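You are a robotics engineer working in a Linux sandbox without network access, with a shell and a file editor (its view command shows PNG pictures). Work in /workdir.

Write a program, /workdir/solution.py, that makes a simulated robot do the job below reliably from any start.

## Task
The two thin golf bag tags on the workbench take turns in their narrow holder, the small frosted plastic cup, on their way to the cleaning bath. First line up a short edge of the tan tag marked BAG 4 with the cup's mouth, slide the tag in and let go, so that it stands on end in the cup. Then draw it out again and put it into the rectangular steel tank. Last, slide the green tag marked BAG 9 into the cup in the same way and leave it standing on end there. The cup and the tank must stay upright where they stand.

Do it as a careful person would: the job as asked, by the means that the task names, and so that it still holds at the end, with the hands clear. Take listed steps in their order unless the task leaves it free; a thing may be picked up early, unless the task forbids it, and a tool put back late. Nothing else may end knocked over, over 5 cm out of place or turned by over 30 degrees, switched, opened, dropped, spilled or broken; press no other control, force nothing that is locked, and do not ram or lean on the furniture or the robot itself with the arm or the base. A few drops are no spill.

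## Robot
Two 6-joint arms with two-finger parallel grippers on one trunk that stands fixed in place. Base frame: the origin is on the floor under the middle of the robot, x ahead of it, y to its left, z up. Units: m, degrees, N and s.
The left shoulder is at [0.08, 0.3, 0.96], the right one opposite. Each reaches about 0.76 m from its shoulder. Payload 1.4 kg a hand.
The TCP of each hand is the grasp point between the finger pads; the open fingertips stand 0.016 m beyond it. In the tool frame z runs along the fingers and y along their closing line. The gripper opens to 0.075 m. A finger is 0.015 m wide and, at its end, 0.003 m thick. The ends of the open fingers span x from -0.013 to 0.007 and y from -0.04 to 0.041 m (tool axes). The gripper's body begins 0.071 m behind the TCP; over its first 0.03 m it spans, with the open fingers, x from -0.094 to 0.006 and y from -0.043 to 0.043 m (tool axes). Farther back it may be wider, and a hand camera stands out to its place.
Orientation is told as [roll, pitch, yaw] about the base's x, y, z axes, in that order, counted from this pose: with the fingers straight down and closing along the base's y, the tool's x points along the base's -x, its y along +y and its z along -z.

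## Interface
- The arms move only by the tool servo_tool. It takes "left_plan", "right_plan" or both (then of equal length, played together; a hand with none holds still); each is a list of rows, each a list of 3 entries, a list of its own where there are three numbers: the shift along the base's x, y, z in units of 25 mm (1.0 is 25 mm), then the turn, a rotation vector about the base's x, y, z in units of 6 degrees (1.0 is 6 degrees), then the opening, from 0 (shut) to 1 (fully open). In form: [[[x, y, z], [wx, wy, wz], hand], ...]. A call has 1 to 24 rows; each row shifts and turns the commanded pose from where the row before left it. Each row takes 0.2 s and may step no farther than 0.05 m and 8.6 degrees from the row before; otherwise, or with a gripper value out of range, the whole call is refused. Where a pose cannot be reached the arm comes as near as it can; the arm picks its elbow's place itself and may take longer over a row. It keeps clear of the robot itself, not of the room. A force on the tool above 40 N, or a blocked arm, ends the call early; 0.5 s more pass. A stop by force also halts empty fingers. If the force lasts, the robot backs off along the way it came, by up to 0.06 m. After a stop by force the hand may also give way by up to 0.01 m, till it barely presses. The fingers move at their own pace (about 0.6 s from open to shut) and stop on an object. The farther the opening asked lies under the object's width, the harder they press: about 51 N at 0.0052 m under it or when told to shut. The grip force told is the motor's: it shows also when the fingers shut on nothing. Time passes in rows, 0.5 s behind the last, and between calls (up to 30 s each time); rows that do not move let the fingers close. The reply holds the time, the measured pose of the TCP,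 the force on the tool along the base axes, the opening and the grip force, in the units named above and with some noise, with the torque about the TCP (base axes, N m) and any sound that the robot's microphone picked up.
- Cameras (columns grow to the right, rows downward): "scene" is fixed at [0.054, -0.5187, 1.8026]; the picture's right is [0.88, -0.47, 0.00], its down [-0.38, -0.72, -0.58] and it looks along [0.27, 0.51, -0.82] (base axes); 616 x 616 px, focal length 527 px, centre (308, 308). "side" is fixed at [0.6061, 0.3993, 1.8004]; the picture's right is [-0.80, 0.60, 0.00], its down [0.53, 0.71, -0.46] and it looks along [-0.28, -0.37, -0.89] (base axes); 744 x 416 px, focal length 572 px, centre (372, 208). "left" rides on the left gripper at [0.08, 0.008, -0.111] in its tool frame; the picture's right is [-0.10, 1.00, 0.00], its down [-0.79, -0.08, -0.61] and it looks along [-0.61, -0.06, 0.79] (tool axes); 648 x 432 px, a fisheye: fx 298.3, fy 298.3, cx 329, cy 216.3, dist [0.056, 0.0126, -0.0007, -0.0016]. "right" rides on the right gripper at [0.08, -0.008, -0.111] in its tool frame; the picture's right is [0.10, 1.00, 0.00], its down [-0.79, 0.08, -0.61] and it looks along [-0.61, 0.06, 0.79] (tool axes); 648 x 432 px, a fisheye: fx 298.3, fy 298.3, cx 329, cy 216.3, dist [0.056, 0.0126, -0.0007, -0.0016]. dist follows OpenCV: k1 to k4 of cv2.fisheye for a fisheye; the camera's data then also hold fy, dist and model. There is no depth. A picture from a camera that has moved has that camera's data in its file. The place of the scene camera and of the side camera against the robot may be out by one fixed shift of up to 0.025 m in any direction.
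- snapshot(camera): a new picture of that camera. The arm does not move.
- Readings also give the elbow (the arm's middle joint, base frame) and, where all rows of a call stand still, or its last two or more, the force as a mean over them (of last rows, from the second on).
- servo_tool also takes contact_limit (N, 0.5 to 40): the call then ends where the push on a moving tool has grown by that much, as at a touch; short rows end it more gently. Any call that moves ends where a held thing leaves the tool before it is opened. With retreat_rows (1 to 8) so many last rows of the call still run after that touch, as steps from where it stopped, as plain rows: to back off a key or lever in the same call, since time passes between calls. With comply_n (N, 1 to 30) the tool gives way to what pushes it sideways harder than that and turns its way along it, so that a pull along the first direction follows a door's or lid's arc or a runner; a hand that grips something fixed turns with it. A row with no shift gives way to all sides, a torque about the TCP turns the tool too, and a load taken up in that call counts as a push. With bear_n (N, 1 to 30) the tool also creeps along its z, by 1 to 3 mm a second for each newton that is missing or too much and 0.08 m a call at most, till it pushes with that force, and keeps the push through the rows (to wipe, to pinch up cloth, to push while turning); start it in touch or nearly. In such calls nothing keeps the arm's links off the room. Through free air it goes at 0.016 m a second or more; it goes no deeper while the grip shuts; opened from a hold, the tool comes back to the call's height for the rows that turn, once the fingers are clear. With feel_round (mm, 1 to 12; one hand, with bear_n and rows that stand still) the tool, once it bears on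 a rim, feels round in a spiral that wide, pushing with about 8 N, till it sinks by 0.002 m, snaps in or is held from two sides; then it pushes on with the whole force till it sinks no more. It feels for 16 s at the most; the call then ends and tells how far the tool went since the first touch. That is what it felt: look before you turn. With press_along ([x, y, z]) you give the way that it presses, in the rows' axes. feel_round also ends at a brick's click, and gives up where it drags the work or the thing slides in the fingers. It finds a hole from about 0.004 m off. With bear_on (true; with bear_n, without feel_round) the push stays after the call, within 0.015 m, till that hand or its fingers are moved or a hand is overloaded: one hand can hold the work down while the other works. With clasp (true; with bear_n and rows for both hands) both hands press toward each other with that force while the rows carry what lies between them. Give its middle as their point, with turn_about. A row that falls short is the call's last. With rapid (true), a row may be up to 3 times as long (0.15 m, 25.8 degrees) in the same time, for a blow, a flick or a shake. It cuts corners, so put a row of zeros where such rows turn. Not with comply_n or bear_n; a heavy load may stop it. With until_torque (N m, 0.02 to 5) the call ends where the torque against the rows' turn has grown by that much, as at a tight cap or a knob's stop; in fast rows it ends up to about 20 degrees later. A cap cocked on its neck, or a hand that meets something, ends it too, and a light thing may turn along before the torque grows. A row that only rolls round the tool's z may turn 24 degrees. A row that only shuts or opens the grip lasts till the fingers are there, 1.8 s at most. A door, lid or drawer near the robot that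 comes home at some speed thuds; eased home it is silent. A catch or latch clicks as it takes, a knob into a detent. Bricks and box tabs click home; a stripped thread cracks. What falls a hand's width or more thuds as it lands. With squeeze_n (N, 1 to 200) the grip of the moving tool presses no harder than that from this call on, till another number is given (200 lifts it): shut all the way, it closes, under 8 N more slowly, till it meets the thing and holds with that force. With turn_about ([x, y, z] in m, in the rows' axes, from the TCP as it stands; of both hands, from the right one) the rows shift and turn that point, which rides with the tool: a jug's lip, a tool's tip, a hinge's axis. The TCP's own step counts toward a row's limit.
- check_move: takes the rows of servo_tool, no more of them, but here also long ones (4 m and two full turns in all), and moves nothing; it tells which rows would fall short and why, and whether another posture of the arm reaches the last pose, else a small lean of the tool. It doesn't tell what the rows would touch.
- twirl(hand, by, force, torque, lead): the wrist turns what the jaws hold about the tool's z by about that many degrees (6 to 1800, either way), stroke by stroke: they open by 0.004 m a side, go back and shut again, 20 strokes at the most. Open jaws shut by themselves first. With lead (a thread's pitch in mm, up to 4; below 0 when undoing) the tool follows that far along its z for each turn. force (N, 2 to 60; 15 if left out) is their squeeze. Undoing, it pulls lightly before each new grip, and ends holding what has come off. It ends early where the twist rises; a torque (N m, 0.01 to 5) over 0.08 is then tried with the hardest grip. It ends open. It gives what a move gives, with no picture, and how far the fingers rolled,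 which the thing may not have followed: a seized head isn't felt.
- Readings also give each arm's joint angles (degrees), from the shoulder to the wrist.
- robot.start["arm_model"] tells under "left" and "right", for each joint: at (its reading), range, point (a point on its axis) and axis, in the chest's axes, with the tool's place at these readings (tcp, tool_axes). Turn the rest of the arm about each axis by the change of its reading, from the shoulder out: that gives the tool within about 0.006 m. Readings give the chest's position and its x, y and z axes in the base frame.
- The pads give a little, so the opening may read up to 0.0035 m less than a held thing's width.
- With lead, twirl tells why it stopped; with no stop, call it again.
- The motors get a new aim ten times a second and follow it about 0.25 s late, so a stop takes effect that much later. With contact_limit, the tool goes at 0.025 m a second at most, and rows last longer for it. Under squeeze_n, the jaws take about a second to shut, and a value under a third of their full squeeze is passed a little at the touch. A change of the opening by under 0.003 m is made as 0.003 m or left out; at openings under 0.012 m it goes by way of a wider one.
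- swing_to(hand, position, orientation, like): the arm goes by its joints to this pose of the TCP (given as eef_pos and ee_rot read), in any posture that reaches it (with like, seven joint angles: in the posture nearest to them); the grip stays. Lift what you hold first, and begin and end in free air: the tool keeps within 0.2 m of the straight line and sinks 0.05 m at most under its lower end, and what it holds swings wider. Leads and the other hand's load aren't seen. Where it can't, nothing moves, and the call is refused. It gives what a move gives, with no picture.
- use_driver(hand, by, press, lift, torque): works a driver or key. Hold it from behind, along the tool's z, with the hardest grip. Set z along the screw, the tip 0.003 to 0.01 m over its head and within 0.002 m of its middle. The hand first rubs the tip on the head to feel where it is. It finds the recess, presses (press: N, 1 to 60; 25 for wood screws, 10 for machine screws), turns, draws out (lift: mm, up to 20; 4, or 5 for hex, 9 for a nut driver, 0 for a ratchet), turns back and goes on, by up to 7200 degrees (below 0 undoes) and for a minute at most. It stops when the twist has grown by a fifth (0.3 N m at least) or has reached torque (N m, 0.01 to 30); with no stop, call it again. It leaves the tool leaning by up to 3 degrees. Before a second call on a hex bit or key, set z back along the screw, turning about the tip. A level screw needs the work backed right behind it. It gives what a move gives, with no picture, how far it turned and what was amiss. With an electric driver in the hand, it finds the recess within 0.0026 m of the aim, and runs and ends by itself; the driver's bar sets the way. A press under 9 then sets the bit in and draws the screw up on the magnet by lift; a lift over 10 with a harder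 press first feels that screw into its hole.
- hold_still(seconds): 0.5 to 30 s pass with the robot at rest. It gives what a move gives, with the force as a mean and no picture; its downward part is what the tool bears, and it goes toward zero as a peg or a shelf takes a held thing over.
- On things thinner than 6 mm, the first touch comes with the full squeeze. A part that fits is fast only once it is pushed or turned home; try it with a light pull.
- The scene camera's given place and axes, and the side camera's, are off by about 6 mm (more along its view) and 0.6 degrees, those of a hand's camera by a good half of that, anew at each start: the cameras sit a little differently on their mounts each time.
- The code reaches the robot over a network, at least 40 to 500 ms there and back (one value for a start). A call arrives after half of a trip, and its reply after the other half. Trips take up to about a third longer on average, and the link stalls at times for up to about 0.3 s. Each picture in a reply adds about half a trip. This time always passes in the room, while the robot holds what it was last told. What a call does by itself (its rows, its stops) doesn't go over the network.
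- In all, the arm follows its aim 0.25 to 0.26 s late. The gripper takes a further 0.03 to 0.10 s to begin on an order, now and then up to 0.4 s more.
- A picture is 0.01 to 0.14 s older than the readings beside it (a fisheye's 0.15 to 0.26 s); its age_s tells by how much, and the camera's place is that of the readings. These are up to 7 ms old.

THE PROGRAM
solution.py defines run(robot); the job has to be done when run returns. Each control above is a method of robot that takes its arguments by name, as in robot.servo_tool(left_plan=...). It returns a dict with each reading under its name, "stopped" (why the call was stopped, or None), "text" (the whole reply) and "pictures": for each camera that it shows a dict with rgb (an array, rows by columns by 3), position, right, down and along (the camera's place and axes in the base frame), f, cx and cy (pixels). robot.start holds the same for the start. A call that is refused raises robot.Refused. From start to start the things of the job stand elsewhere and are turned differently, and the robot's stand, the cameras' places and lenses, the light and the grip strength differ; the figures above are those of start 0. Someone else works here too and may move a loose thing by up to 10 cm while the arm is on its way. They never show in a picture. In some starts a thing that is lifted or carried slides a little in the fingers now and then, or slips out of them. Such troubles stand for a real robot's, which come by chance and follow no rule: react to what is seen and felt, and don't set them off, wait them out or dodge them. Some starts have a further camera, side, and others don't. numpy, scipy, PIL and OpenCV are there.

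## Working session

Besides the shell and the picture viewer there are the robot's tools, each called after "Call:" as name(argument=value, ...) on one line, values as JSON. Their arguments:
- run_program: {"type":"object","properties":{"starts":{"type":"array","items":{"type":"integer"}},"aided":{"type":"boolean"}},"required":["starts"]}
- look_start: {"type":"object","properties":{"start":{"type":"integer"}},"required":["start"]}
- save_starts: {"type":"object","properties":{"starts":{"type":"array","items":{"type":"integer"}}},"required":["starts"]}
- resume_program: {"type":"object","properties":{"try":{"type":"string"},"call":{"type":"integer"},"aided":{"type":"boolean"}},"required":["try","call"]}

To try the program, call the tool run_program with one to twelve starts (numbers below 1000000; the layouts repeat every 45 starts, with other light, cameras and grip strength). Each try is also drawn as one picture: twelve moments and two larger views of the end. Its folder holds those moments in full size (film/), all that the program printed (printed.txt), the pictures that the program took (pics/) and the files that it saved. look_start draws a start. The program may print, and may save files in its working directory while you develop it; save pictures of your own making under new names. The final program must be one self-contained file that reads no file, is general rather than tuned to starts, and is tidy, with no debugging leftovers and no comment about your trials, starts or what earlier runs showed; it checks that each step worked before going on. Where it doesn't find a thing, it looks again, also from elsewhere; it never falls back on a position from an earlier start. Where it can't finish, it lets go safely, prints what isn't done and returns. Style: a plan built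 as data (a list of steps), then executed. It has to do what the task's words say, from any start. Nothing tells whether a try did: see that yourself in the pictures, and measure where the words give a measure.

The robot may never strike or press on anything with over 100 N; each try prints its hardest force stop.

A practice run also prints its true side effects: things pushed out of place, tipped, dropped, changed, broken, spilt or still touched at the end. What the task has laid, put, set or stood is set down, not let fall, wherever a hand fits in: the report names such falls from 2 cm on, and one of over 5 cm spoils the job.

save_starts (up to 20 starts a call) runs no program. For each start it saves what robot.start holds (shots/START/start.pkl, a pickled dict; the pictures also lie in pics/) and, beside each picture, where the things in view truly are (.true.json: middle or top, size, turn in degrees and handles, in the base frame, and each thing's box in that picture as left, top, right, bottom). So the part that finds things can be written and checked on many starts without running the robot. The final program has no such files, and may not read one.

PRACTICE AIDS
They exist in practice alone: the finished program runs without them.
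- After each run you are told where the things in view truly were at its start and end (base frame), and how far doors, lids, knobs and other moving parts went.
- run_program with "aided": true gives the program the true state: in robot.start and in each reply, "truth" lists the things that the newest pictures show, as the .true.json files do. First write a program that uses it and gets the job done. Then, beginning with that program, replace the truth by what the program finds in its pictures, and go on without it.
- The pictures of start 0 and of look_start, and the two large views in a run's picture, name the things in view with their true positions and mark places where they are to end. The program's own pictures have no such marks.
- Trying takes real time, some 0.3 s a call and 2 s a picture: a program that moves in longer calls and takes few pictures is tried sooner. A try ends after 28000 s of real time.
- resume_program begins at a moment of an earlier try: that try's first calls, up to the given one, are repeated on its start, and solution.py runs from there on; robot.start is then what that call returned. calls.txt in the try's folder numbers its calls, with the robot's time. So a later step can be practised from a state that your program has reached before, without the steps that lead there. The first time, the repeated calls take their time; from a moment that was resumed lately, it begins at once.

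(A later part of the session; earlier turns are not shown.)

```bash
cd /workdir; ls; ls src dev runs; cat src/1_geometry.py
```

```text
dev
pics
runs
shots
solution.py
src
start0
dev:
base.py
c1.png
c2.png
cam.py
chk.py
crop.py
e1.py
e2.py
kin.py
m1.png
mont.py
summ.py
t1.py
t10.py
t11.py
t12.py
t2.py
t3.py
t4.py
t5.py
t6.py
t7.py
t8.py
t9.py
tile.py
truth.py
v.png

runs:
004_start0
005_start1

src:
1_geometry.py
2_vision.py
"""Stand two bag tags in turn in a narrow cup; the first goes on into the steel tank.

A tag is pinched by its long edges at one end with the hand leaning back, so
that a quarter turn of the wrist hangs it over the cup. It is drawn out again by
its faces. Every close move is made relative to what the hand's camera sees,
since the joint readings are off by millimetres and degrees.

Units are metres and degrees. A pose is a pair (position, rotation matrix).
"""
import itertools

import cv2
import numpy as np
from scipy.ndimage import gaussian_filter, map_coordinates
from scipy.spatial.transform import Rotation

# ---------------------------------------------------------------- the things

BENCH = 0.88
TAG_LENGTH, TAG_WIDTH, TAG_THICK = 0.084, 0.05, 0.005
LABEL_LENGTH, LABEL_WIDTH = 0.06, 0.028
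CUP_HEIGHT, CUP_RIM, CUP_FOOT, CUP_WALL = 0.09, 0.0315, 0.0295, 0.002
TANK_LENGTH, TANK_WIDTH, TANK_HEIGHT, TANK_HANDLES = 0.148, 0.108, 0.075, 0.1
FLOOR = 0.004  # thickness of the bottom of the cup and of the tank

# ---------------------------------------------------------------- geometry

X, Y, Z = np.eye(3)
HAND_DOWN = np.diag([-1.0, 1.0, -1.0])


def turn(axis, degrees):
    return Rotation.from_rotvec(np.multiply.outer(degrees, axis), degrees=True).as_matrix()


def rotvec(rot):
    return Rotation.from_matrix(rot).as_rotvec(degrees=True)


def norm(v):
    return np.linalg.norm(v, axis=-1)


def unit(v):
    return v / np.maximum(norm(v), 1e-12)[..., None]


def heading(degrees):
    a = np.radians(degrees)
    return np.stack([np.cos(a), np.sin(a), 0 * a], -1)


def azimuth(v):
    return np.degrees(np.arctan2(v[..., 1], v[..., 0]))


def angle_between(a, b):
    return np.degrees(np.arctan2(norm(np.cross(a, b)), np.sum(a * b, -1)))


def align(a, b):
    """The smallest rotation that takes direction a to direction b."""
    return turn(unit(np.cross(a, b)), angle_between(a, b))


def orthonormal(matrix):
    u, _, vt = np.linalg.svd(np.asarray(matrix, float))
    return u @ vt


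def hand_rotation(towards, tilt):
    """Fingers tilted from straight down towards an azimuth, the camera behind them."""
    return turn(Z, towards) @ turn(Y, -tilt) @ HAND_DOWN


def compose(a, b):
    return a[0] + a[1] @ b[0], a[1] @ b[1]


def invert(pose):
    return -pose[1].T @ pose[0], pose[1].T


def place(pose, points):
    return pose[0] + np.asarray(points) @ pose[1].T


def shifted(pose, by):
    return pose[0] + by, pose[1]


def grid(*axes):
    return np.stack(np.meshgrid(*axes, indexing="ij"), -1).reshape(-1, len(axes))


def span(reach, step):
    n = int(round(reach / step))
    return np.arange(-n, n + 1) * step


# ---------------------------------------------------------------- kinematics

SIDES = {"left": 1, "right": -1}
UPPER_ARM, FOREARM, WRIST_LINK, SHOULDER_OUT, ELBOW_ZERO = 0.264, 0.2522, 0.0741, 0.02, 13.8
WRIST_IN_TOOL = np.array([-0.044, 0.0, -0.1662])
JOINT_LOW = np.array([-140.0, -88.0, 2.0, -88.0, -88.0, -118.0])
JOINT_HIGH = np.array([140.0, 118.0, 175.0, 88.0, 88.0, 118.0])
STRAIGHTEST_ELBOW = 26.0


def arm_base(hand):
    return np.array([0.06, 0.3 * SIDES[hand], 0.96])


def joints_for(hand, pose):
    """Inverse kinematics with the elbow up; the arm is left straight if it falls short."""
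    position, rot = pose
    wrist = position + rot @ WRIST_IN_TOOL - arm_base(hand)
    swing = azimuth(wrist)
    out, across = heading(swing), heading(swing + 90)
    fingers = rot[:, 2]
    pitch = np.arctan2(fingers @ out, -fingers[2])
    reach = wrist @ out - SHOULDER_OUT - WRIST_LINK * np.sin(pitch)
    rise = wrist[2] + WRIST_LINK * np.cos(pitch)
    length = np.clip(np.hypot(reach, rise), 0.05, UPPER_ARM + FOREARM - 1e-9)
    at_shoulder = np.arccos((UPPER_ARM**2 + length**2 - FOREARM**2) / (2 * UPPER_ARM * length))
    at_elbow = np.arccos((UPPER_ARM**2 + FOREARM**2 - length**2) / (2 * UPPER_ARM * FOREARM))
    shoulder = np.degrees(np.arctan2(reach, rise) - at_shoulder)
    elbow = 180 - np.degrees(at_elbow) + ELBOW_ZERO
    hinge = out * np.cos(pitch) + Z * np.sin(pitch)
    return np.array([swing, shoulder, elbow, 180 - np.degrees(pitch) - shoulder - elbow,
                     np.degrees(np.arcsin(np.clip(fingers @ across, -1, 1))),
                     np.degrees(np.arctan2(-rot[:, 1] @ hinge, -rot[:, 0] @ hinge))])


def slack(joints):
    """Degrees left to the nearest joint limit or to the stretched arm."""
    return min((joints - JOINT_LOW).min(), (JOINT_HIGH - joints).min(), joints[2] - STRAIGHTEST_ELBOW)


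def forward(hand, joints):
    """Tool positions, tool rotations and points along the arm for rows of joint angles."""
    swing, shoulder, elbow, bend, yaw, roll = np.atleast_2d(joints).T
    out = heading(swing)

    def link(length, from_up):
        a = np.radians(from_up)[:, None]
        return length * (out * np.sin(a) + Z * np.cos(a))

    at_elbow = arm_base(hand) + SHOULDER_OUT * out + link(UPPER_ARM, shoulder)
    at_bend = at_elbow + link(FOREARM, shoulder + elbow - ELBOW_ZERO)
    down = shoulder + elbow + bend
    wrist = at_bend + link(WRIST_LINK, down)
    rot = turn(Z, swing) @ turn(Y, down - 180) @ turn(X, yaw) @ HAND_DOWN @ turn(Z, -roll)
    links = [at_elbow, (at_elbow + at_bend) / 2, at_bend, wrist, wrist + link(0.04, down - 90)]
    return wrist - rot @ WRIST_IN_TOOL, rot, np.stack(links, 1)
```

```bash
cd /workdir; cat src/2_vision.py; cat dev/t12.py; cat dev/base.py; cat dev/e2.py; cat dev/truth.py; cat dev/tile.py
```

```text
# ---------------------------------------------------------------- cameras

class View:
    """A picture, its lens, the camera's pose and the pixels that show the room."""

    def __init__(self, picture, pose=None):
        self.picture = picture
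        axes = np.array([picture["right"], picture["down"], picture["along"]]).T
        self.pose = pose or (np.array(picture["position"], float), orthonormal(axes))
        self.focal, self.centre = picture["f"], np.array([picture["cx"], picture["cy"]])
        self.dist = picture.get("dist")
        rgb = gaussian_filter(np.asarray(picture["rgb"], np.float32), (0.6, 0.6, 0))
        self.red, self.green, self.blue = np.moveaxis(rgb, -1, 0).copy()
        self.veil = self.blue - 0.5 * self.red  # high on frosted plastic, low on wood
        self.grey = 100 * np.minimum(np.log((self.blue + 8) / (self.red + 8)), 0)
        self.clear = np.zeros(self.red.shape, np.uint8)
        self.clear[2:-2, 2:-2] = 1

    def project(self, points):
        return self.project_local((points - self.pose[0]) @ self.pose[1])

    def project_local(self, local):
        if self.dist is None:
            return self.centre + self.focal * local[..., :2] / np.maximum(local[..., 2:], 1e-3)
        radius = np.maximum(np.hypot(local[..., 0], local[..., 1]), 1e-9)
        angle = np.arctan2(radius, local[..., 2])
        bent = angle * np.polyval([*self.dist[::-1], 1.0], np.minimum(angle, 1.6) ** 2)
        return self.centre + (self.focal * bent / radius)[..., None] * local[..., :2]

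    def sees(self, pixels):
        height, width = self.clear.shape
        column = np.clip(np.rint(pixels[..., 0]), 0, width - 1).astype(int)
        row = np.clip(np.rint(pixels[..., 1]), 0, height - 1).astype(int)
        return self.clear[row, column] > 0

    def cover(self, points, border=3):
        """Mark what lies behind the hull of these points as hidden."""
        hull = cv2.convexHull(np.rint(self.project(points)).astype(np.int32))
        cv2.fillConvexPoly(self.clear, hull, 0)
        cv2.polylines(self.clear, [hull], True, 0, 2 * border)

    def pixel_size(self, point):
        return norm(point - self.pose[0]) / self.focal


def sample(image, pixels):
    return map_coordinates(image, [pixels[..., 1], pixels[..., 0]], order=1, mode="nearest")


def contrast(view, image, inner, outer, cap):
    """How much brighter the inner points are than the outer ones, from -1 to 1; 0 if unseen."""
    a, b = view.project(inner), view.project(outer)
    return np.clip((sample(image, a) - sample(image, b)) / cap, -1, 1) * (view.sees(a) & view.sees(b))


# ---------------------------------------------------------------- outlines

class Outline:
    """Points on a thing's edges, with the edges' directions and their darker sides.

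    Points marked as ridge lie on a thin bright line instead of on a step.
    """

    def __init__(self, points, along, outward, ridge=False):
        self.points, self.along, self.outward = points, along, outward
        self.ridge = np.broadcast_to(ridge, len(points))

    def __add__(self, other):
        return Outline(*(np.concatenate([getattr(self, name), getattr(other, name)])
                         for name in ("points", "along", "outward", "ridge")))


def segment(start, end, outward, count):
    share = (np.arange(count)[:, None] + 0.5) / count
    start, end = np.array(start, float), np.array(end, float)
    return Outline(start + share * (end - start), np.tile(unit(end - start), (count, 1)),
                   np.tile(outward, (count, 1)))


def rectangle(length, width, z, corner, counts):
    a, b = length / 2, width / 2
    sides = [segment((corner - a, s * b, z), (a - corner, s * b, z), s * Y, counts[0]) for s in (1, -1)]
    sides += [segment((s * a, corner - b, z), (s * a, b - corner, z), s * X, counts[1]) for s in (1, -1)]
    return sum(sides[1:], sides[0])


def arc(radius, z, angles, ridge=False):
    return Outline(radius * heading(angles) + z * Z, heading(angles + 90), heading(angles), ridge)


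LABEL = rectangle(LABEL_LENGTH, LABEL_WIDTH, TAG_THICK / 2, 0.002, (16, 12))
TANK_MOUTH = rectangle(TANK_LENGTH, TANK_WIDTH, TANK_HEIGHT, 0.012, (20, 14))


def cup_silhouette(eye):
    """The cup's two flanks and the near side of its foot, seen from a point in its own frame."""
    facing = azimuth(eye)
    radius = CUP_FOOT + (CUP_RIM - CUP_FOOT) * eye[2] / CUP_HEIGHT
    graze = np.degrees(np.arccos(min(radius / max(norm(eye[:2]), 1e-6), 0.9)))
    outline = arc(CUP_FOOT - 0.0005, 0.002, facing + np.linspace(-0.8, 0.8, 12) * graze)
    for side in (heading(facing + graze), heading(facing - graze)):
        outline += segment(CUP_FOOT * side + 0.004 * Z, CUP_RIM * side + (CUP_HEIGHT - 0.004) * Z, side, 12)
    return outline


def cup_outline(eye):
    return arc(CUP_RIM, CUP_HEIGHT, azimuth(eye) + np.arange(0, 360, 5.0), True) + cup_silhouette(eye)


def edge_normals(view, pose, outline):
    points = place(pose, outline.points)
    pixels = view.project(points)
    along = view.project(points + 1e-4 * outline.along @ pose[1].T) - pixels
    outward = view.project(points + 1e-4 * outline.outward @ pose[1].T) - pixels
    normals = unit(np.stack([along[:, 1], -along[:, 0]], -1))
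    return pixels, normals * np.where(np.sum(normals * outward, -1) < 0, -1, 1)[:, None]


def nearest_edges(image, pixels, normals, ridge, width, half):
    """Offset along each normal to the strongest edge or ridge within a width, and its strength."""
    offsets = span(width, 0.25)

    def profile(by):
        return sample(image, pixels[:, None] + (offsets + by)[None, :, None] * normals[:, None])

    middle = profile(0)
    line = middle - 0.75 * np.maximum(profile(-half), profile(half)) - 0.25 * np.minimum(profile(-half), profile(half))
    response = np.maximum(np.where(ridge[:, None], 2 * line, profile(-1) - profile(1)), 0)
    strength = response.max(1)
    near_peak = abs(offsets - offsets[response.argmax(1)][:, None]) < 2
    weights = np.maximum(response - 0.5 * strength[:, None], 0) * near_peak + 1e-9
    return weights @ offsets / weights.sum(1), strength


def fit(view, image, shape, pose, spread, widths=(4, 2.5, 1.5), weakest=8.0, noise=0.35):
    """Move a pose till the shape lies on the picture's edges.

    spread tells how far off the given pose may be (three shifts, three turns).
    Returns the pose, and for each point whether it is in sight and whether it matches.
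    """
    start, state, scale = pose, np.zeros(6), np.array(spread, float)

    def posed(x):
        return start[0] + (x * scale)[:3], Rotation.from_rotvec((x * scale)[3:], degrees=True).as_matrix() @ start[1]

    half = max(1.5, CUP_WALL / view.pixel_size(pose[0] + CUP_HEIGHT * Z))
    for width in widths:
        pose = posed(state)
        outline = shape(place(invert(pose), view.pose[0])) if callable(shape) else shape
        pixels, normals = edge_normals(view, pose, outline)
        offsets, strength = nearest_edges(image, pixels, normals, outline.ridge, width, half)
        seen = view.sees(pixels + 2 * normals) & view.sees(pixels - 2 * normals)
        trust = seen * np.clip(strength / weakest - 0.5, 0, 1)
        targets = pixels + offsets[:, None] * normals

        def misses(x):
            return np.sum((view.project(place(posed(x), outline.points)) - targets) * normals, -1)

        for tolerance in np.geomspace(width, 1.5 * noise, 4):
            miss = misses(state)
            slopes = np.stack([(misses(state + 1e-3 * e) - miss) / 1e-3 for e in np.eye(6)], 1)
            weights = trust / (1 + (miss / tolerance) ** 2) ** 2 / noise**2
            state = state - np.linalg.solve(slopes.T @ (slopes * weights[:, None]) + np.eye(6),
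                                            slopes.T @ (weights * miss) + state)
    return posed(state), seen, seen & (strength > weakest) & (abs(misses(state)) < 3 * noise)


# ---------------------------------------------------------------- the hand's camera

FINGER_EDGE = np.array([[-39.7, 1.3, -25.3], [-16.9, 0, 1.7], [-4.7, 0, 15.1], [4.7, 0, 15.2], [5.7, 2.5, 17.5],
                        [6.2, 3.9, 8.7], [7.2, 6.9, -13.3], [7.2, 14.5, -31.3], [7.2, 22.1, -49.3]]) / 1000
FINGERTIP = 0.016 * Z


def drawn_mount(hand):
    """Pose of the hand's camera in the tool frame, as designed."""
    s = SIDES[hand]
    axes = [[-0.0975 * s, -0.787, -0.6091], [0.9952, -0.0771 * s, -0.0597 * s], [0, -0.612, 0.7908]]
    return np.array([0.0804, 0.0079 * s, -0.1107]), orthonormal(axes)


def finger_edge(side, opening):
    return (FINGER_EDGE + opening / 2 * Y) * [1, side, 1]


def finger_outline(eye, opening):
    pieces = []
    for side in (1, -1):
        edge = finger_edge(side, opening)
        for a, b, count in zip(edge, edge[1:], (5, 5, 3, 1, 2, 6, 4, 4)):
            pieces.append(segment(a, b, unit(side * np.cross(a - eye, b - a)), count))
    return sum(pieces[1:], pieces[0])


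def measure_mount(hand, picture, opening):
    """The camera's true pose on the hand, from the fingers' outline, and the share that matched."""
    view = View(picture, drawn_mount(hand))
    outline = finger_outline(view.pose[0], opening)
    shifts = grid(span(0.008, 0.001), span(0.007, 0.001), span(0.009, 0.0015))
    points = outline.points + shifts[:, None]
    score = contrast(view, -view.red, points - 0.001 * outline.outward, points + 0.001 * outline.outward, 40)
    best = shifts[np.argmax(score.mean(1))]
    pose, _, matched = fit(view, -view.red, outline, (best, np.eye(3)), [0.003] * 3 + [0.2] * 3, (3, 2, 1.5), 20)
    return compose(invert(pose), view.pose), matched.mean()

for f in('1_geometry','2_vision'): exec(open(f'src/{f}.py').read())
import pickle,time
np.set_printoptions(precision=2,suppress=True,linewidth=200)
D=[];t=time.time()
for s in range(60):
    st=pickle.load(open(f'shots/{s}/start.pkl','rb'))
    for a in SIDES:
        m,q=measure_mount(a,st['pictures'][a],st[a+'_gripper_width']);D.append(np.r_[(m[0]-drawn_mount(a)[0])*1000,q])
D=np.array(D);print(time.time()-t,D.mean(0),D.std(0),np.sort(D[:,3]))
log=pickle.load(open('runs/005_start1/log.pkl','rb'))
for t,r in log:
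    for a in SIDES:
        if a in r['pictures']:
            m,q=measure_mount(a,r['pictures'][a],r[a+'_gripper_width']);print(t,a,(m[0]-drawn_mount(a)[0])*1000,rotvec(m[1]@drawn_mount(a)[1].T),round(q,2))
SIDE={'left':1,'right':-1}
LOG=[]
class Arm:
    def __init__(s,robot,name):
        s.r=robot;s.n=name;s.side=SIDE[name];s.last=robot.start;s.open=1.0
        s.cp,s.cR=s.pose()
    def pose(s,r=None):
        r=r or s.last
        return np.array(r[s.n+'_eef_pos']),rot_of(r[s.n+'_ee_rot'])
    def swing(s,p,R):
        s.last=s.r.swing_to(hand=s.n,position=[float(x) for x in p],orientation=[float(x) for x in rpy_of(R)]);s.cp,s.cR=np.array(p,float),R
        return s.last
    def move(s,p=None,R=None,opening=None,step=0.03,turn=7,rest=1,**kw):
        p=s.cp if p is None else np.array(p,float);R=s.cR if R is None else R
        if opening is not None: s.open=opening
        d=p-s.cp;w=Rot.from_matrix(R@s.cR.T).as_rotvec(degrees=True)
        n=max(1,int(np.ceil(max(np.linalg.norm(d)/step,np.linalg.norm(w)/turn))))
        rows=[[(d/n/.025).tolist(),(w/n/6).tolist(),s.open]]*n+[[[0,0,0],[0,0,0],s.open]]*rest
        for i in range(0,len(rows),24):
            s.last=s.r.servo_tool(**{s.n+'_plan':rows[i:i+24]},**kw)
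            if s.last['stopped']: print('STOP',s.last['stopped']);break
        s.cp,s.cR=p,R
        return s.last
    def err(s):
        p,R=s.pose();return (p-s.cp)*1000,Rot.from_matrix(R@s.cR.T).as_rotvec(degrees=True)
def keep(tag,r):
    LOG.append((tag,r));pickle.dump(LOG,open('log.pkl','wb'))
def run(robot):
    L=Arm(robot,'left');A=Arm(robot,'right')
    def show(t):
        r=A.last;print(t,'cmd',A.cp,'err',*A.err(),'F',r['right_contact_force'],r['right_moment'],r['right_gripper_width'],r['right_gripper_force'],r['stopped'],[k for k in r if 'reach' in k])
    def snap(t,c='right'):
        keep(t,dict(A.last,**robot.snapshot(camera=c)))
    c=np.array([.371,-.074,.88]);az=-61;e=Rz(az)@[1,0,0]
    A.swing([.33,-.2,1.05],tool(20,30));A.move(rest=2);show('a');snap('a')
    R=tool(az,-20);g=c+e*.036
    A.swing(g+[0,0,.09],R);A.move(rest=2);show('h');snap('h')
    for z in (.06,.04,.03):
        A.move(g+[0,0,z],step=.015,rest=2);show(z);snap(z)
    for z in np.arange(.027,-.004,-.003):
        A.move(g+[0,0,z],rest=2);show(z)
        if round(z*1000)%6==0:snap(z)
    A.move(opening=0,rest=4);show('shut');snap('shut');snap('shut','scene')
    A.move(g+[0,0,.06],step=.01,rest=2);show('lift');snap('lift')
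    A.swing([.36,-.08,1.08],tool(40,70));A.move(rest=2);show('up');snap('up')
    L.swing([.36,.12,1.06],tool(-70,45));L.move(rest=2);snap('up','left');snap('up','scene')
    L.swing([.30,.25,1.10],tool(-40,45))
    A.move([.449,.067,1.08],rest=2);show('over');snap('over');snap('over','left');snap('over','scene');snap('over','side')
    A.move([.449,.067,1.06],rest=2);show('over');snap('over')
import json,glob
def truth_of(s):
    st=pickle.load(open(f'shots/{s}/start.pkl','rb'));T={'other':{}}
    c=Cam(st['pictures']['scene'])
    for f in sorted(glob.glob(f'shots/{s}/pics/*.true.json')):
        th=json.load(open(f))['things']
        for t in th:
            if t['name']=='bag tag' and 'scene' in f:
                l,tp,r,b=t['box'];im=c.rgb[max(tp,0):b,max(l,0):r].astype(int)
                g=((im[...,1]>im[...,0]+15)).mean()
                T['green' if g>.05 else 'tan']=(np.array(t['centre']),t['yaw'])
            elif t['name']=='dosing cup': T['cup']=np.array(t['top'])
            elif t['name']=='ultrasonic pot': T['tank']=(np.array(t['top']),t['yaw'])
            elif 'centre' in t and t['name'] not in('bag tag','clear dosing cup','lift-out tank of the ultrasonic bath'): T['other'][t['name']+str(t['centre'][1])]=t
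    return st,T
import sys,cv2,numpy as np,os
out=sys.argv[1];n=int(sys.argv[2]);w=int(sys.argv[3]);g=float(os.environ.get('G',1));ims=[]
for f in sys.argv[4:]:
    im=cv2.imread(f);im=(255*(im/255.)**g).astype(np.uint8);im=cv2.resize(im,(w,int(w*im.shape[0]/im.shape[1])),interpolation=cv2.INTER_AREA if w<im.shape[1] else cv2.INTER_CUBIC)
    cv2.putText(im,os.path.basename(f)[:-4],(3,15),0,.5,(0,255,255),1);ims.append(im)
H=max(i.shape[0] for i in ims);ims=[np.pad(i,((0,H-i.shape[0]),(0,0),(0,0))) for i in ims]
while len(ims)%n: ims.append(ims[0]*0)
cv2.imwrite(out,np.vstack([np.hstack(ims[i:i+n]) for i in range(0,len(ims),n)]))
```

```bash
cd /workdir; sed -i 's/unit(side \* np.cross(a - eye, b - a))/unit(side * np.cross(b - a, a - eye))/' src/2_vision.py; python3 dev/t12.py; cat dev/t8.py | head -80
```

```text
15.119079351425171 [-0.24  0.36  0.15  0.82] [3.01 2.32 4.11 0.16] [0.2  0.5  0.5  0.52 0.53 0.55 0.55 0.55 0.55 0.57 0.57 0.57 0.58 0.6  0.6  0.62 0.62 0.62 0.62 0.62 0.63 0.67 0.67 0.67 0.67 0.68 0.68 0.7  0.7  0.7  0.72 0.72 0.73 0.73 0.75 0.75 0.77 0.77 0.77
 0.78 0.78 0.78 0.8  0.8  0.8  0.8  0.8  0.82 0.83 0.83 0.83 0.83 0.83 0.85 0.85 0.85 0.87 0.87 0.87 0.87 0.87 0.88 0.88 0.88 0.9  0.9  0.9  0.9  0.9  0.9  0.9  0.9  0.9  0.9  0.9  0.9  0.9  0.9
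 0.92 0.92 0.92 0.92 0.92 0.93 0.93 0.93 0.93 0.93 0.95 0.95 0.95 0.95 0.95 0.95 0.95 0.97 0.97 0.97 0.97 0.97 0.97 0.98 0.98 0.98 0.98 0.98 0.98 0.98 0.98 0.98 0.98 0.98 0.98 0.98 1.   1.   1.
 1.   1.   1.  ]
a right [ 3.64  3.7  -0.75] [-0.14 -0.12  0.04] 0.68
h right [ 3.3   3.44 -0.46] [-0.16 -0.03 -0.05] 0.75
0.06 right [ 3.46  3.51 -0.83] [-0.21 -0.04  0.01] 0.73
0.04 right [ 3.6   3.47 -1.3 ] [-0.26 -0.01  0.01] 0.78
0.03 right [ 3.56  3.48 -0.99] [-0.23 -0.06  0.01] 0.88
0.024 right [ 3.6   3.51 -1.01] [-0.2  -0.06 -0.  ] 0.92
0.018000000000000002 right [ 3.55  3.5  -1.  ] [-0.21 -0.05  0.01] 0.88
0.012000000000000004 right [ 3.65  3.46 -1.07] [-0.22 -0.08 -0.  ] 0.82
0.006000000000000005 right [ 3.68  3.51 -1.07] [-0.2  -0.08 -0.  ] 0.8
6.938893903907228e-18 right [ 3.65  3.47 -1.04] [-0.2  -0.08 -0.02] 0.8
shut right [ 3.96  3.38 -1.7 ] [-0.21 -0.15 -0.06] 0.75
lift right [ 3.55  3.43 -1.34] [-0.27 -0.05 -0.01] 0.65
up right [ 3.03  3.54 -0.85] [-0.16  0.12 -0.  ] 0.6
up left [-0.05 -4.93 -2.67] [-0.21 -0.13  0.09] 0.75
over right [ 2.97  3.64 -1.06] [-0.14  0.17  0.02] 0.6
over left [ 0.1  -4.9  -2.84] [-0.17 -0.15  0.08] 0.68
over right [ 3.03  3.8  -1.2 ] [-0.12  0.18  0.08] 0.55
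for f in('kin','cam'): exec(open(f'dev/{f}.py').read())
from scipy.optimize import least_squares
from scipy.ndimage import map_coordinates,gaussian_filter
def mount(side):
    R=np.array([[-.0975*side,-.787,-.6091],[.9952,-.0771*side,-.0597*side],[0,-.612,.7908]]);u,_,vt=np.linalg.svd(R)
    return np.array([.0804,.0079*side,-.1107]),u@vt
def tcam(pic,side,x=np.zeros(6)):
    c=Cam(pic);p,R=mount(side);c.p=p+x[:3];c.R=rv(x[3:])@R;return c
S=[pickle.load(open(f'shots/{s}/start.pkl','rb')) for s in range(60)]
c=tcam(S[6]['pictures']['right'],-1)
px=lambda a:(np.array(a,float)-[820,460])/2+[130,150]
def hit(uv,ax,v): d=c.ray(uv);return c.p+d*((v-c.p[ax])/d[:,ax])[:,None]
outer=hit(px([(1374,545),(1400,590),(1420,618),(1500,705),(1565,790)]),0,.006);print(outer)
inner=hit(px([(1363,545),(1356,575),(1354,700),(1353,850)]),1,.0375);print(inner)
V=np.array([[-.036,.0375,-.026],[-.018,.0375,.001],[-.005,.0375,.0155],[.0036,.0375,.0155],[.0045,.0395,.0155],[.005,.0405,.008],[.006,.044,-.014],[.006,.0505,-.032],[.006,.058,-.05]])
NS=[5,5,3,1,2,6,4,4]
def samples(V,half):
    P=[];T=[]
    for a,b,n in zip(V[:-1],V[1:],NS):
        t=(np.arange(n)+.5)/n;P.append(a+t[:,None]*(b-a));T.append(np.tile(b-a,(n,1)))
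    P=np.vstack(P)+[0,half-.0375,0];T=np.vstack(T);m=np.array([1,-1,1])
    return np.vstack([P,P*m]),np.vstack([T,-T*m])
def normals(c,P,T):
    uv=c.proj(P);t=c.proj(P+T*1e-3)-uv;n=np.c_[t[:,1],-t[:,0]];return uv,n/np.linalg.norm(n,axis=1)[:,None]
def search(img,uv,n,w):
    s=np.arange(-w-1,w+1.01,.25);q=uv[:,None]+s[None,:,None]*n[:,None]
    v=map_coordinates(img,[q[...,1],q[...,0]],order=1);g=np.maximum(v[:,8:]-v[:,:-8],0);ss=s[4:-4]
    k=g.argmax(1);wt=np.maximum(g-.5*g.max(1)[:,None],0)*(abs(ss[None]-ss[k][:,None])<2)+1e-9
    return (wt*ss).sum(1)/wt.sum(1),g.max(1)
items=[]
for st in S:
    for a,side in(('left',1),('right',-1)):
        pic=st['pictures'][a];img=gaussian_filter(pic['rgb'][...,0].astype(float),.6);half=st[a+'_gripper_width']/2
        c=tcam(pic,side);P,T=samples(V,half);uv,n=normals(c,P,T)
        best=None
        for dx in np.arange(-6,6.1,1):
            g=np.array([[dx,dy,dz] for dy in np.arange(-6,6.1,1) for dz in np.arange(-6,6.1,1.5)])/1000
            u=c.proj(P[None]-g[:,None]);f=lambda q:map_coordinates(img,[q[...,1],q[...,0]],order=1)
            sc=np.clip(f(u+2*n)-f(u-2*n),-30,40).mean(1);k=sc.argmax()
            if best is None or sc[k]>best[0]:best=(sc[k],g[k])
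        items.append(dict(pic=pic,side=side,img=img,half=half,x=np.r_[best[1],0,0,0],sc=best[0]))
print(np.round([i['sc'] for i in items]))
SG=np.array([.002]*3+[np.radians(.2)]*3);V0=V.copy()
for it in range(12):
    for i in items:
        P,T=samples(V,i['half']);c=tcam(i['pic'],i['side'],i['x']);uv,n=normals(c,P,T);d,g=search(i['img'],uv,n,4 if it<4 else 2)
        i['tg']=uv+d[:,None]*n;i['n']=n;i['w']=(g>25)*1.
    def res(i,V,x): return ((tcam(i['pic'],i['side'],x).proj(samples(V,i['half'])[0])-i['tg'])*i['n']).sum(1)*i['w']/.3
    H=np.zeros((27,27));b=np.zeros(27);keepr=[]
    for i in items:
        r=res(i,V,i['x']);w=1/np.sqrt(1+r**2/4)
        A=np.array([(res(i,V+1e-5*e.reshape(9,3),i['x'])-r)/1e-5 for e in np.eye(27)]).T*w[:,None]
        B=np.array([(res(i,V,i['x']+1e-5*e)-r)/1e-5 for e in np.eye(6)]).T*w[:,None];r=r*w
        Hb=np.linalg.inv(B.T@B+np.diag(SG**-2));gb=B.T@r+i['x']/SG**2
        H+=A.T@A-A.T@B@Hb@B.T@A;b+=A.T@r-A.T@B@Hb@gb;keepr.append((A,B,Hb,gb));i['rms']=np.sqrt((r**2).sum()/max(1,i['w'].sum()))*.3
    PS=np.full((9,3),.002);PS[1:4,1]=1e-6;PS[4:,0]=1e-6;PS[[0,1,5,6,7,8],2]=1e-6;PW=PS.ravel()**-2;H+=np.diag(PW);b+=(V-V0).ravel()*PW;dV=-np.linalg.solve(H,b);V=V+dV.reshape(9,3)
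    for i,(A,B,Hb,gb) in zip(items,keepr): i['x']=i['x']-Hb@(gb+B.T@A@dV)
X=np.array([i['x'] for i in items]);print((V*1000).round(1));print(X[0::2].mean(0),X[1::2].mean(0),X.std(0));print(np.round([i['rms'] for i in items],2))
i=items[13];im=cv2.resize(i['pic']['rgb'][:,:,::-1],None,fx=4,fy=4,interpolation=cv2.INTER_CUBIC)
for u in tcam(i['pic'],i['side'],i['x']).proj(samples(V,i['half'])[0]): cv2.circle(im,tuple(((u+.5)*4-.5).round().astype(int)),2,(0,0,255),-1)
cv2.imwrite('dev/v.png',im[650:1400,550:2100])
```

```bash
cd /workdir; ls runs/005_start1 runs/005_start1/pics; cat runs/005_start1/printed.txt; cat runs/005_start1/calls.txt
```

```text
runs/005_start1:
calls.txt
film
film.png
log.pkl
pics
printed.txt
solution.py

runs/005_start1/pics:
000_left.json
000_left.png
000_right.json
000_right.png
000_scene.json
000_scene.png
000_side.json
000_side.png
003_right.json
003_right.png
007_right.json
007_right.png
009_right.json
009_right.png
011_right.json
011_right.png
014_right.json
014_right.png
017_right.json
017_right.png
021_right.json
021_right.png
024_right.json
024_right.png
028_right.json
028_right.png
031_right.json
031_right.png
035_right.json
035_right.png
036_scene.json
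036_scene.png
038_right.json
038_right.png
042_right.json
042_right.png
045_left.json
045_left.png
046_scene.json
046_scene.png
049_right.json
049_right.png
050_left.json
050_left.png
051_scene.json
051_scene.png
052_side.json
052_side.png
054_right.json
054_right.png
a cmd [ 0.33 -0.2   1.05] err [1.  0.6 0.6] [0.2911 0.213  0.3997] F [1.6, -0.4, 2.0] [0.02, 0.02, 0.02] 0.075 0.2 None []
h cmd [ 0.3885 -0.1055  0.97  ] err [-1.4531 -0.3137  0.8   ] [-0.0826 -0.2618  0.4319] F [-3.0, 0.1, -0.8] [-0.03, -0.07, 0.04] 0.075 0.0 None []
0.06 cmd [ 0.3885 -0.1055  0.94  ] err [-0.0531  0.2863  3.9   ] [ 0.0606 -0.721   0.3623] F [0.2, -0.6, 1.5] [-0.05, 0.04, 0.05] 0.075 0.0 None []
0.04 cmd [ 0.3885 -0.1055  0.92  ] err [-0.0531  0.3863  4.9   ] [ 0.1066 -0.803   0.3283] F [0.2, -0.1, 1.7] [-0.07, -0.02, 0.03] 0.075 0.1 None []
0.03 cmd [ 0.3885 -0.1055  0.91  ] err [-0.7531 -0.0137  3.5   ] [ 0.014  -0.639   0.2963] F [-0.3, 0.3, 1.4] [-0.03, 0.05, -0.01] 0.075 0.1 None []
0.027 cmd [ 0.3885 -0.1055  0.907 ] err [0.1469 0.2863 3.7   ] [ 0.06   -0.721   0.2623] F [-1.1, 0.8, 1.0] [-0.02, 0.02, 0.0] 0.075 0.1 None []
0.024 cmd [ 0.3885 -0.1055  0.904 ] err [ 0.3469 -0.2137  3.8   ] [ 0.0135 -0.639   0.1963] F [0.3, 0.7, 1.3] [-0.05, 0.03, 0.04] 0.075 0.0 None []
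0.021 cmd [ 0.3885 -0.1055  0.901 ] err [ 0.4469 -0.0137  3.8   ] [-0.0324 -0.5569  0.2302] F [0.3, 0.4, 2.2] [-0.1, 0.01, 0.04] 0.075 0.0 None []
0.018000000000000002 cmd [ 0.3885 -0.1055  0.898 ] err [1.2469 0.1863 5.2   ] [ 0.1059 -0.8031  0.2283] F [0.2, 0.1, 1.5] [-0.08, 0.0, 0.05] 0.075 0.0 None []
0.015000000000000003 cmd [ 0.3885 -0.1055  0.895 ] err [0.3469 0.2863 4.8   ] [ 0.06   -0.721   0.2623] F [0.5, 0.3, 1.9] [-0.07, 0.04, -0.01] 0.075 0.0 None []
0.012000000000000004 cmd [ 0.3885 -0.1055  0.892 ] err [ 0.5469 -0.0137  7.4   ] [ 0.1465 -0.6721  0.1617] F [0.7, -0.1, 2.8] [-0.17, 0.08, 0.03] 0.075 0.0 None []
0.009000000000000005 cmd [ 0.3885 -0.1055  0.889 ] err [ 0.5469  0.1863 10.3   ] [ 0.2796 -0.7052  0.127 ] F [2.3, 0.0, 4.2] [-0.19, 0.11, 0.07] 0.075 0.0 None []
0.006000000000000005 cmd [ 0.3885 -0.1055  0.886 ] err [ 0.2469  0.4863 13.2   ] [ 0.9348 -0.4458 -0.1122] F [2.3, -0.1, 6.0] [-0.23, 0.17, 0.08] 0.075 0.0 None []
0.003000000000000006 cmd [ 0.3885 -0.1055  0.883 ] err [ 0.1469  0.6863 16.1   ] [ 1.022  -0.3969 -0.113 ] F [1.6, -0.6, 6.5] [-0.24, 0.2, 0.09] 0.075 0.2 None []
6.938893903907228e-18 cmd [ 0.3885 -0.1055  0.88  ] err [ 0.2469  0.6863 19.    ] [ 1.2833 -0.2525 -0.3152] F [2.4, -0.9, 7.4] [-0.3, 0.26, 0.13] 0.075 0.0 None []
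-0.0029999999999999923 cmd [ 0.3885 -0.1055  0.877 ] err [ 0.3469  0.4863 21.8   ] [ 1.5905 -0.1896 -0.4527] F [1.4, -1.3, 9.1] [-0.3, 0.28, 0.16] 0.075 0.0 None []
shut cmd [ 0.3885 -0.1055  0.877 ] err [-6.7531 -3.0137 20.3   ] [ 0.911   1.6695 -0.3093] F [-0.1, -3.5, 8.8] [-0.28, 0.23, 0.04] 0.0489 53.9 None []
lift cmd [ 0.3885 -0.1055  0.94  ] err [-1.6531  0.1863 -7.3   ] [0.0279 0.9809 0.3115] F [0.2, 0.4, -2.6] [0.05, -0.01, 0.05] 0.0487 53.9 None []
up cmd [ 0.36 -0.08  1.08] err [-0.2  0.6 -2.3] [-0.0865  0.7058 -0.0683] F [2.3, 1.4, 1.7] [-0.04, 0.08, 0.03] 0.0487 53.5 None []
over cmd [0.449 0.067 1.08 ] err [-0.9 -1.8  0.4] [ 0.0393 -0.3605  0.2356] F [-2.1, -3.8, -1.5] [-0.01, -0.02, 0.01] 0.0487 54.1 None []
over cmd [0.449 0.067 1.06 ] err [ 0.  -0.5  4.8] [ 0.1045 -0.4363  0.2355] F [0.9, 0.5, 1.4] [-0.08, -0.01, 0.0] 0.0487 53.6 None []
1 1.5 s swing_to
2 2.8 s servo_tool
3 2.9 s snapshot
4 4.3 s swing_to
5 5.5 s servo_tool
6 5.7 s snapshot
7 7.4 s servo_tool
8 7.6 s snapshot
9 9.1 s servo_tool
10 9.3 s snapshot
11 10.6 s servo_tool
12 10.7 s snapshot
13 12.1 s servo_tool
14 13.3 s servo_tool
15 13.4 s snapshot
16 14.8 s servo_tool
17 16.0 s servo_tool
18 16.1 s snapshot
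19 17.5 s servo_tool
20 18.7 s servo_tool
21 18.8 s snapshot
22 20.2 s servo_tool
23 21.4 s servo_tool
24 21.5 s snapshot
25 22.9 s servo_tool
26 24.1 s servo_tool
27 24.2 s snapshot
28 25.5 s servo_tool
29 27.4 s servo_tool
30 27.5 s snapshot
31 27.7 s snapshot
32 30.3 s servo_tool
33 30.4 s snapshot
34 32.2 s swing_to
35 33.4 s servo_tool
36 33.5 s snapshot
37 34.7 s swing_to
38 36.0 s servo_tool
39 36.1 s snapshot
40 36.3 s snapshot
41 37.5 s swing_to
42 39.7 s servo_tool
43 39.9 s snapshot
44 40.1 s snapshot
45 40.3 s snapshot
46 40.5 s snapshot
47 41.9 s servo_tool
48 42.0 s snapshot
```

```bash
cd /workdir; P=runs/005_start1/pics; python3 dev/tile.py dev/v.png 3 648 $P/007_right.png $P/035_right.png $P/042_right.png $P/049_right.png $P/054_right.png $P/050_left.png $P/051_scene.png $P/052_side.png $P/000_scene.png
```

```text
(no output)
```

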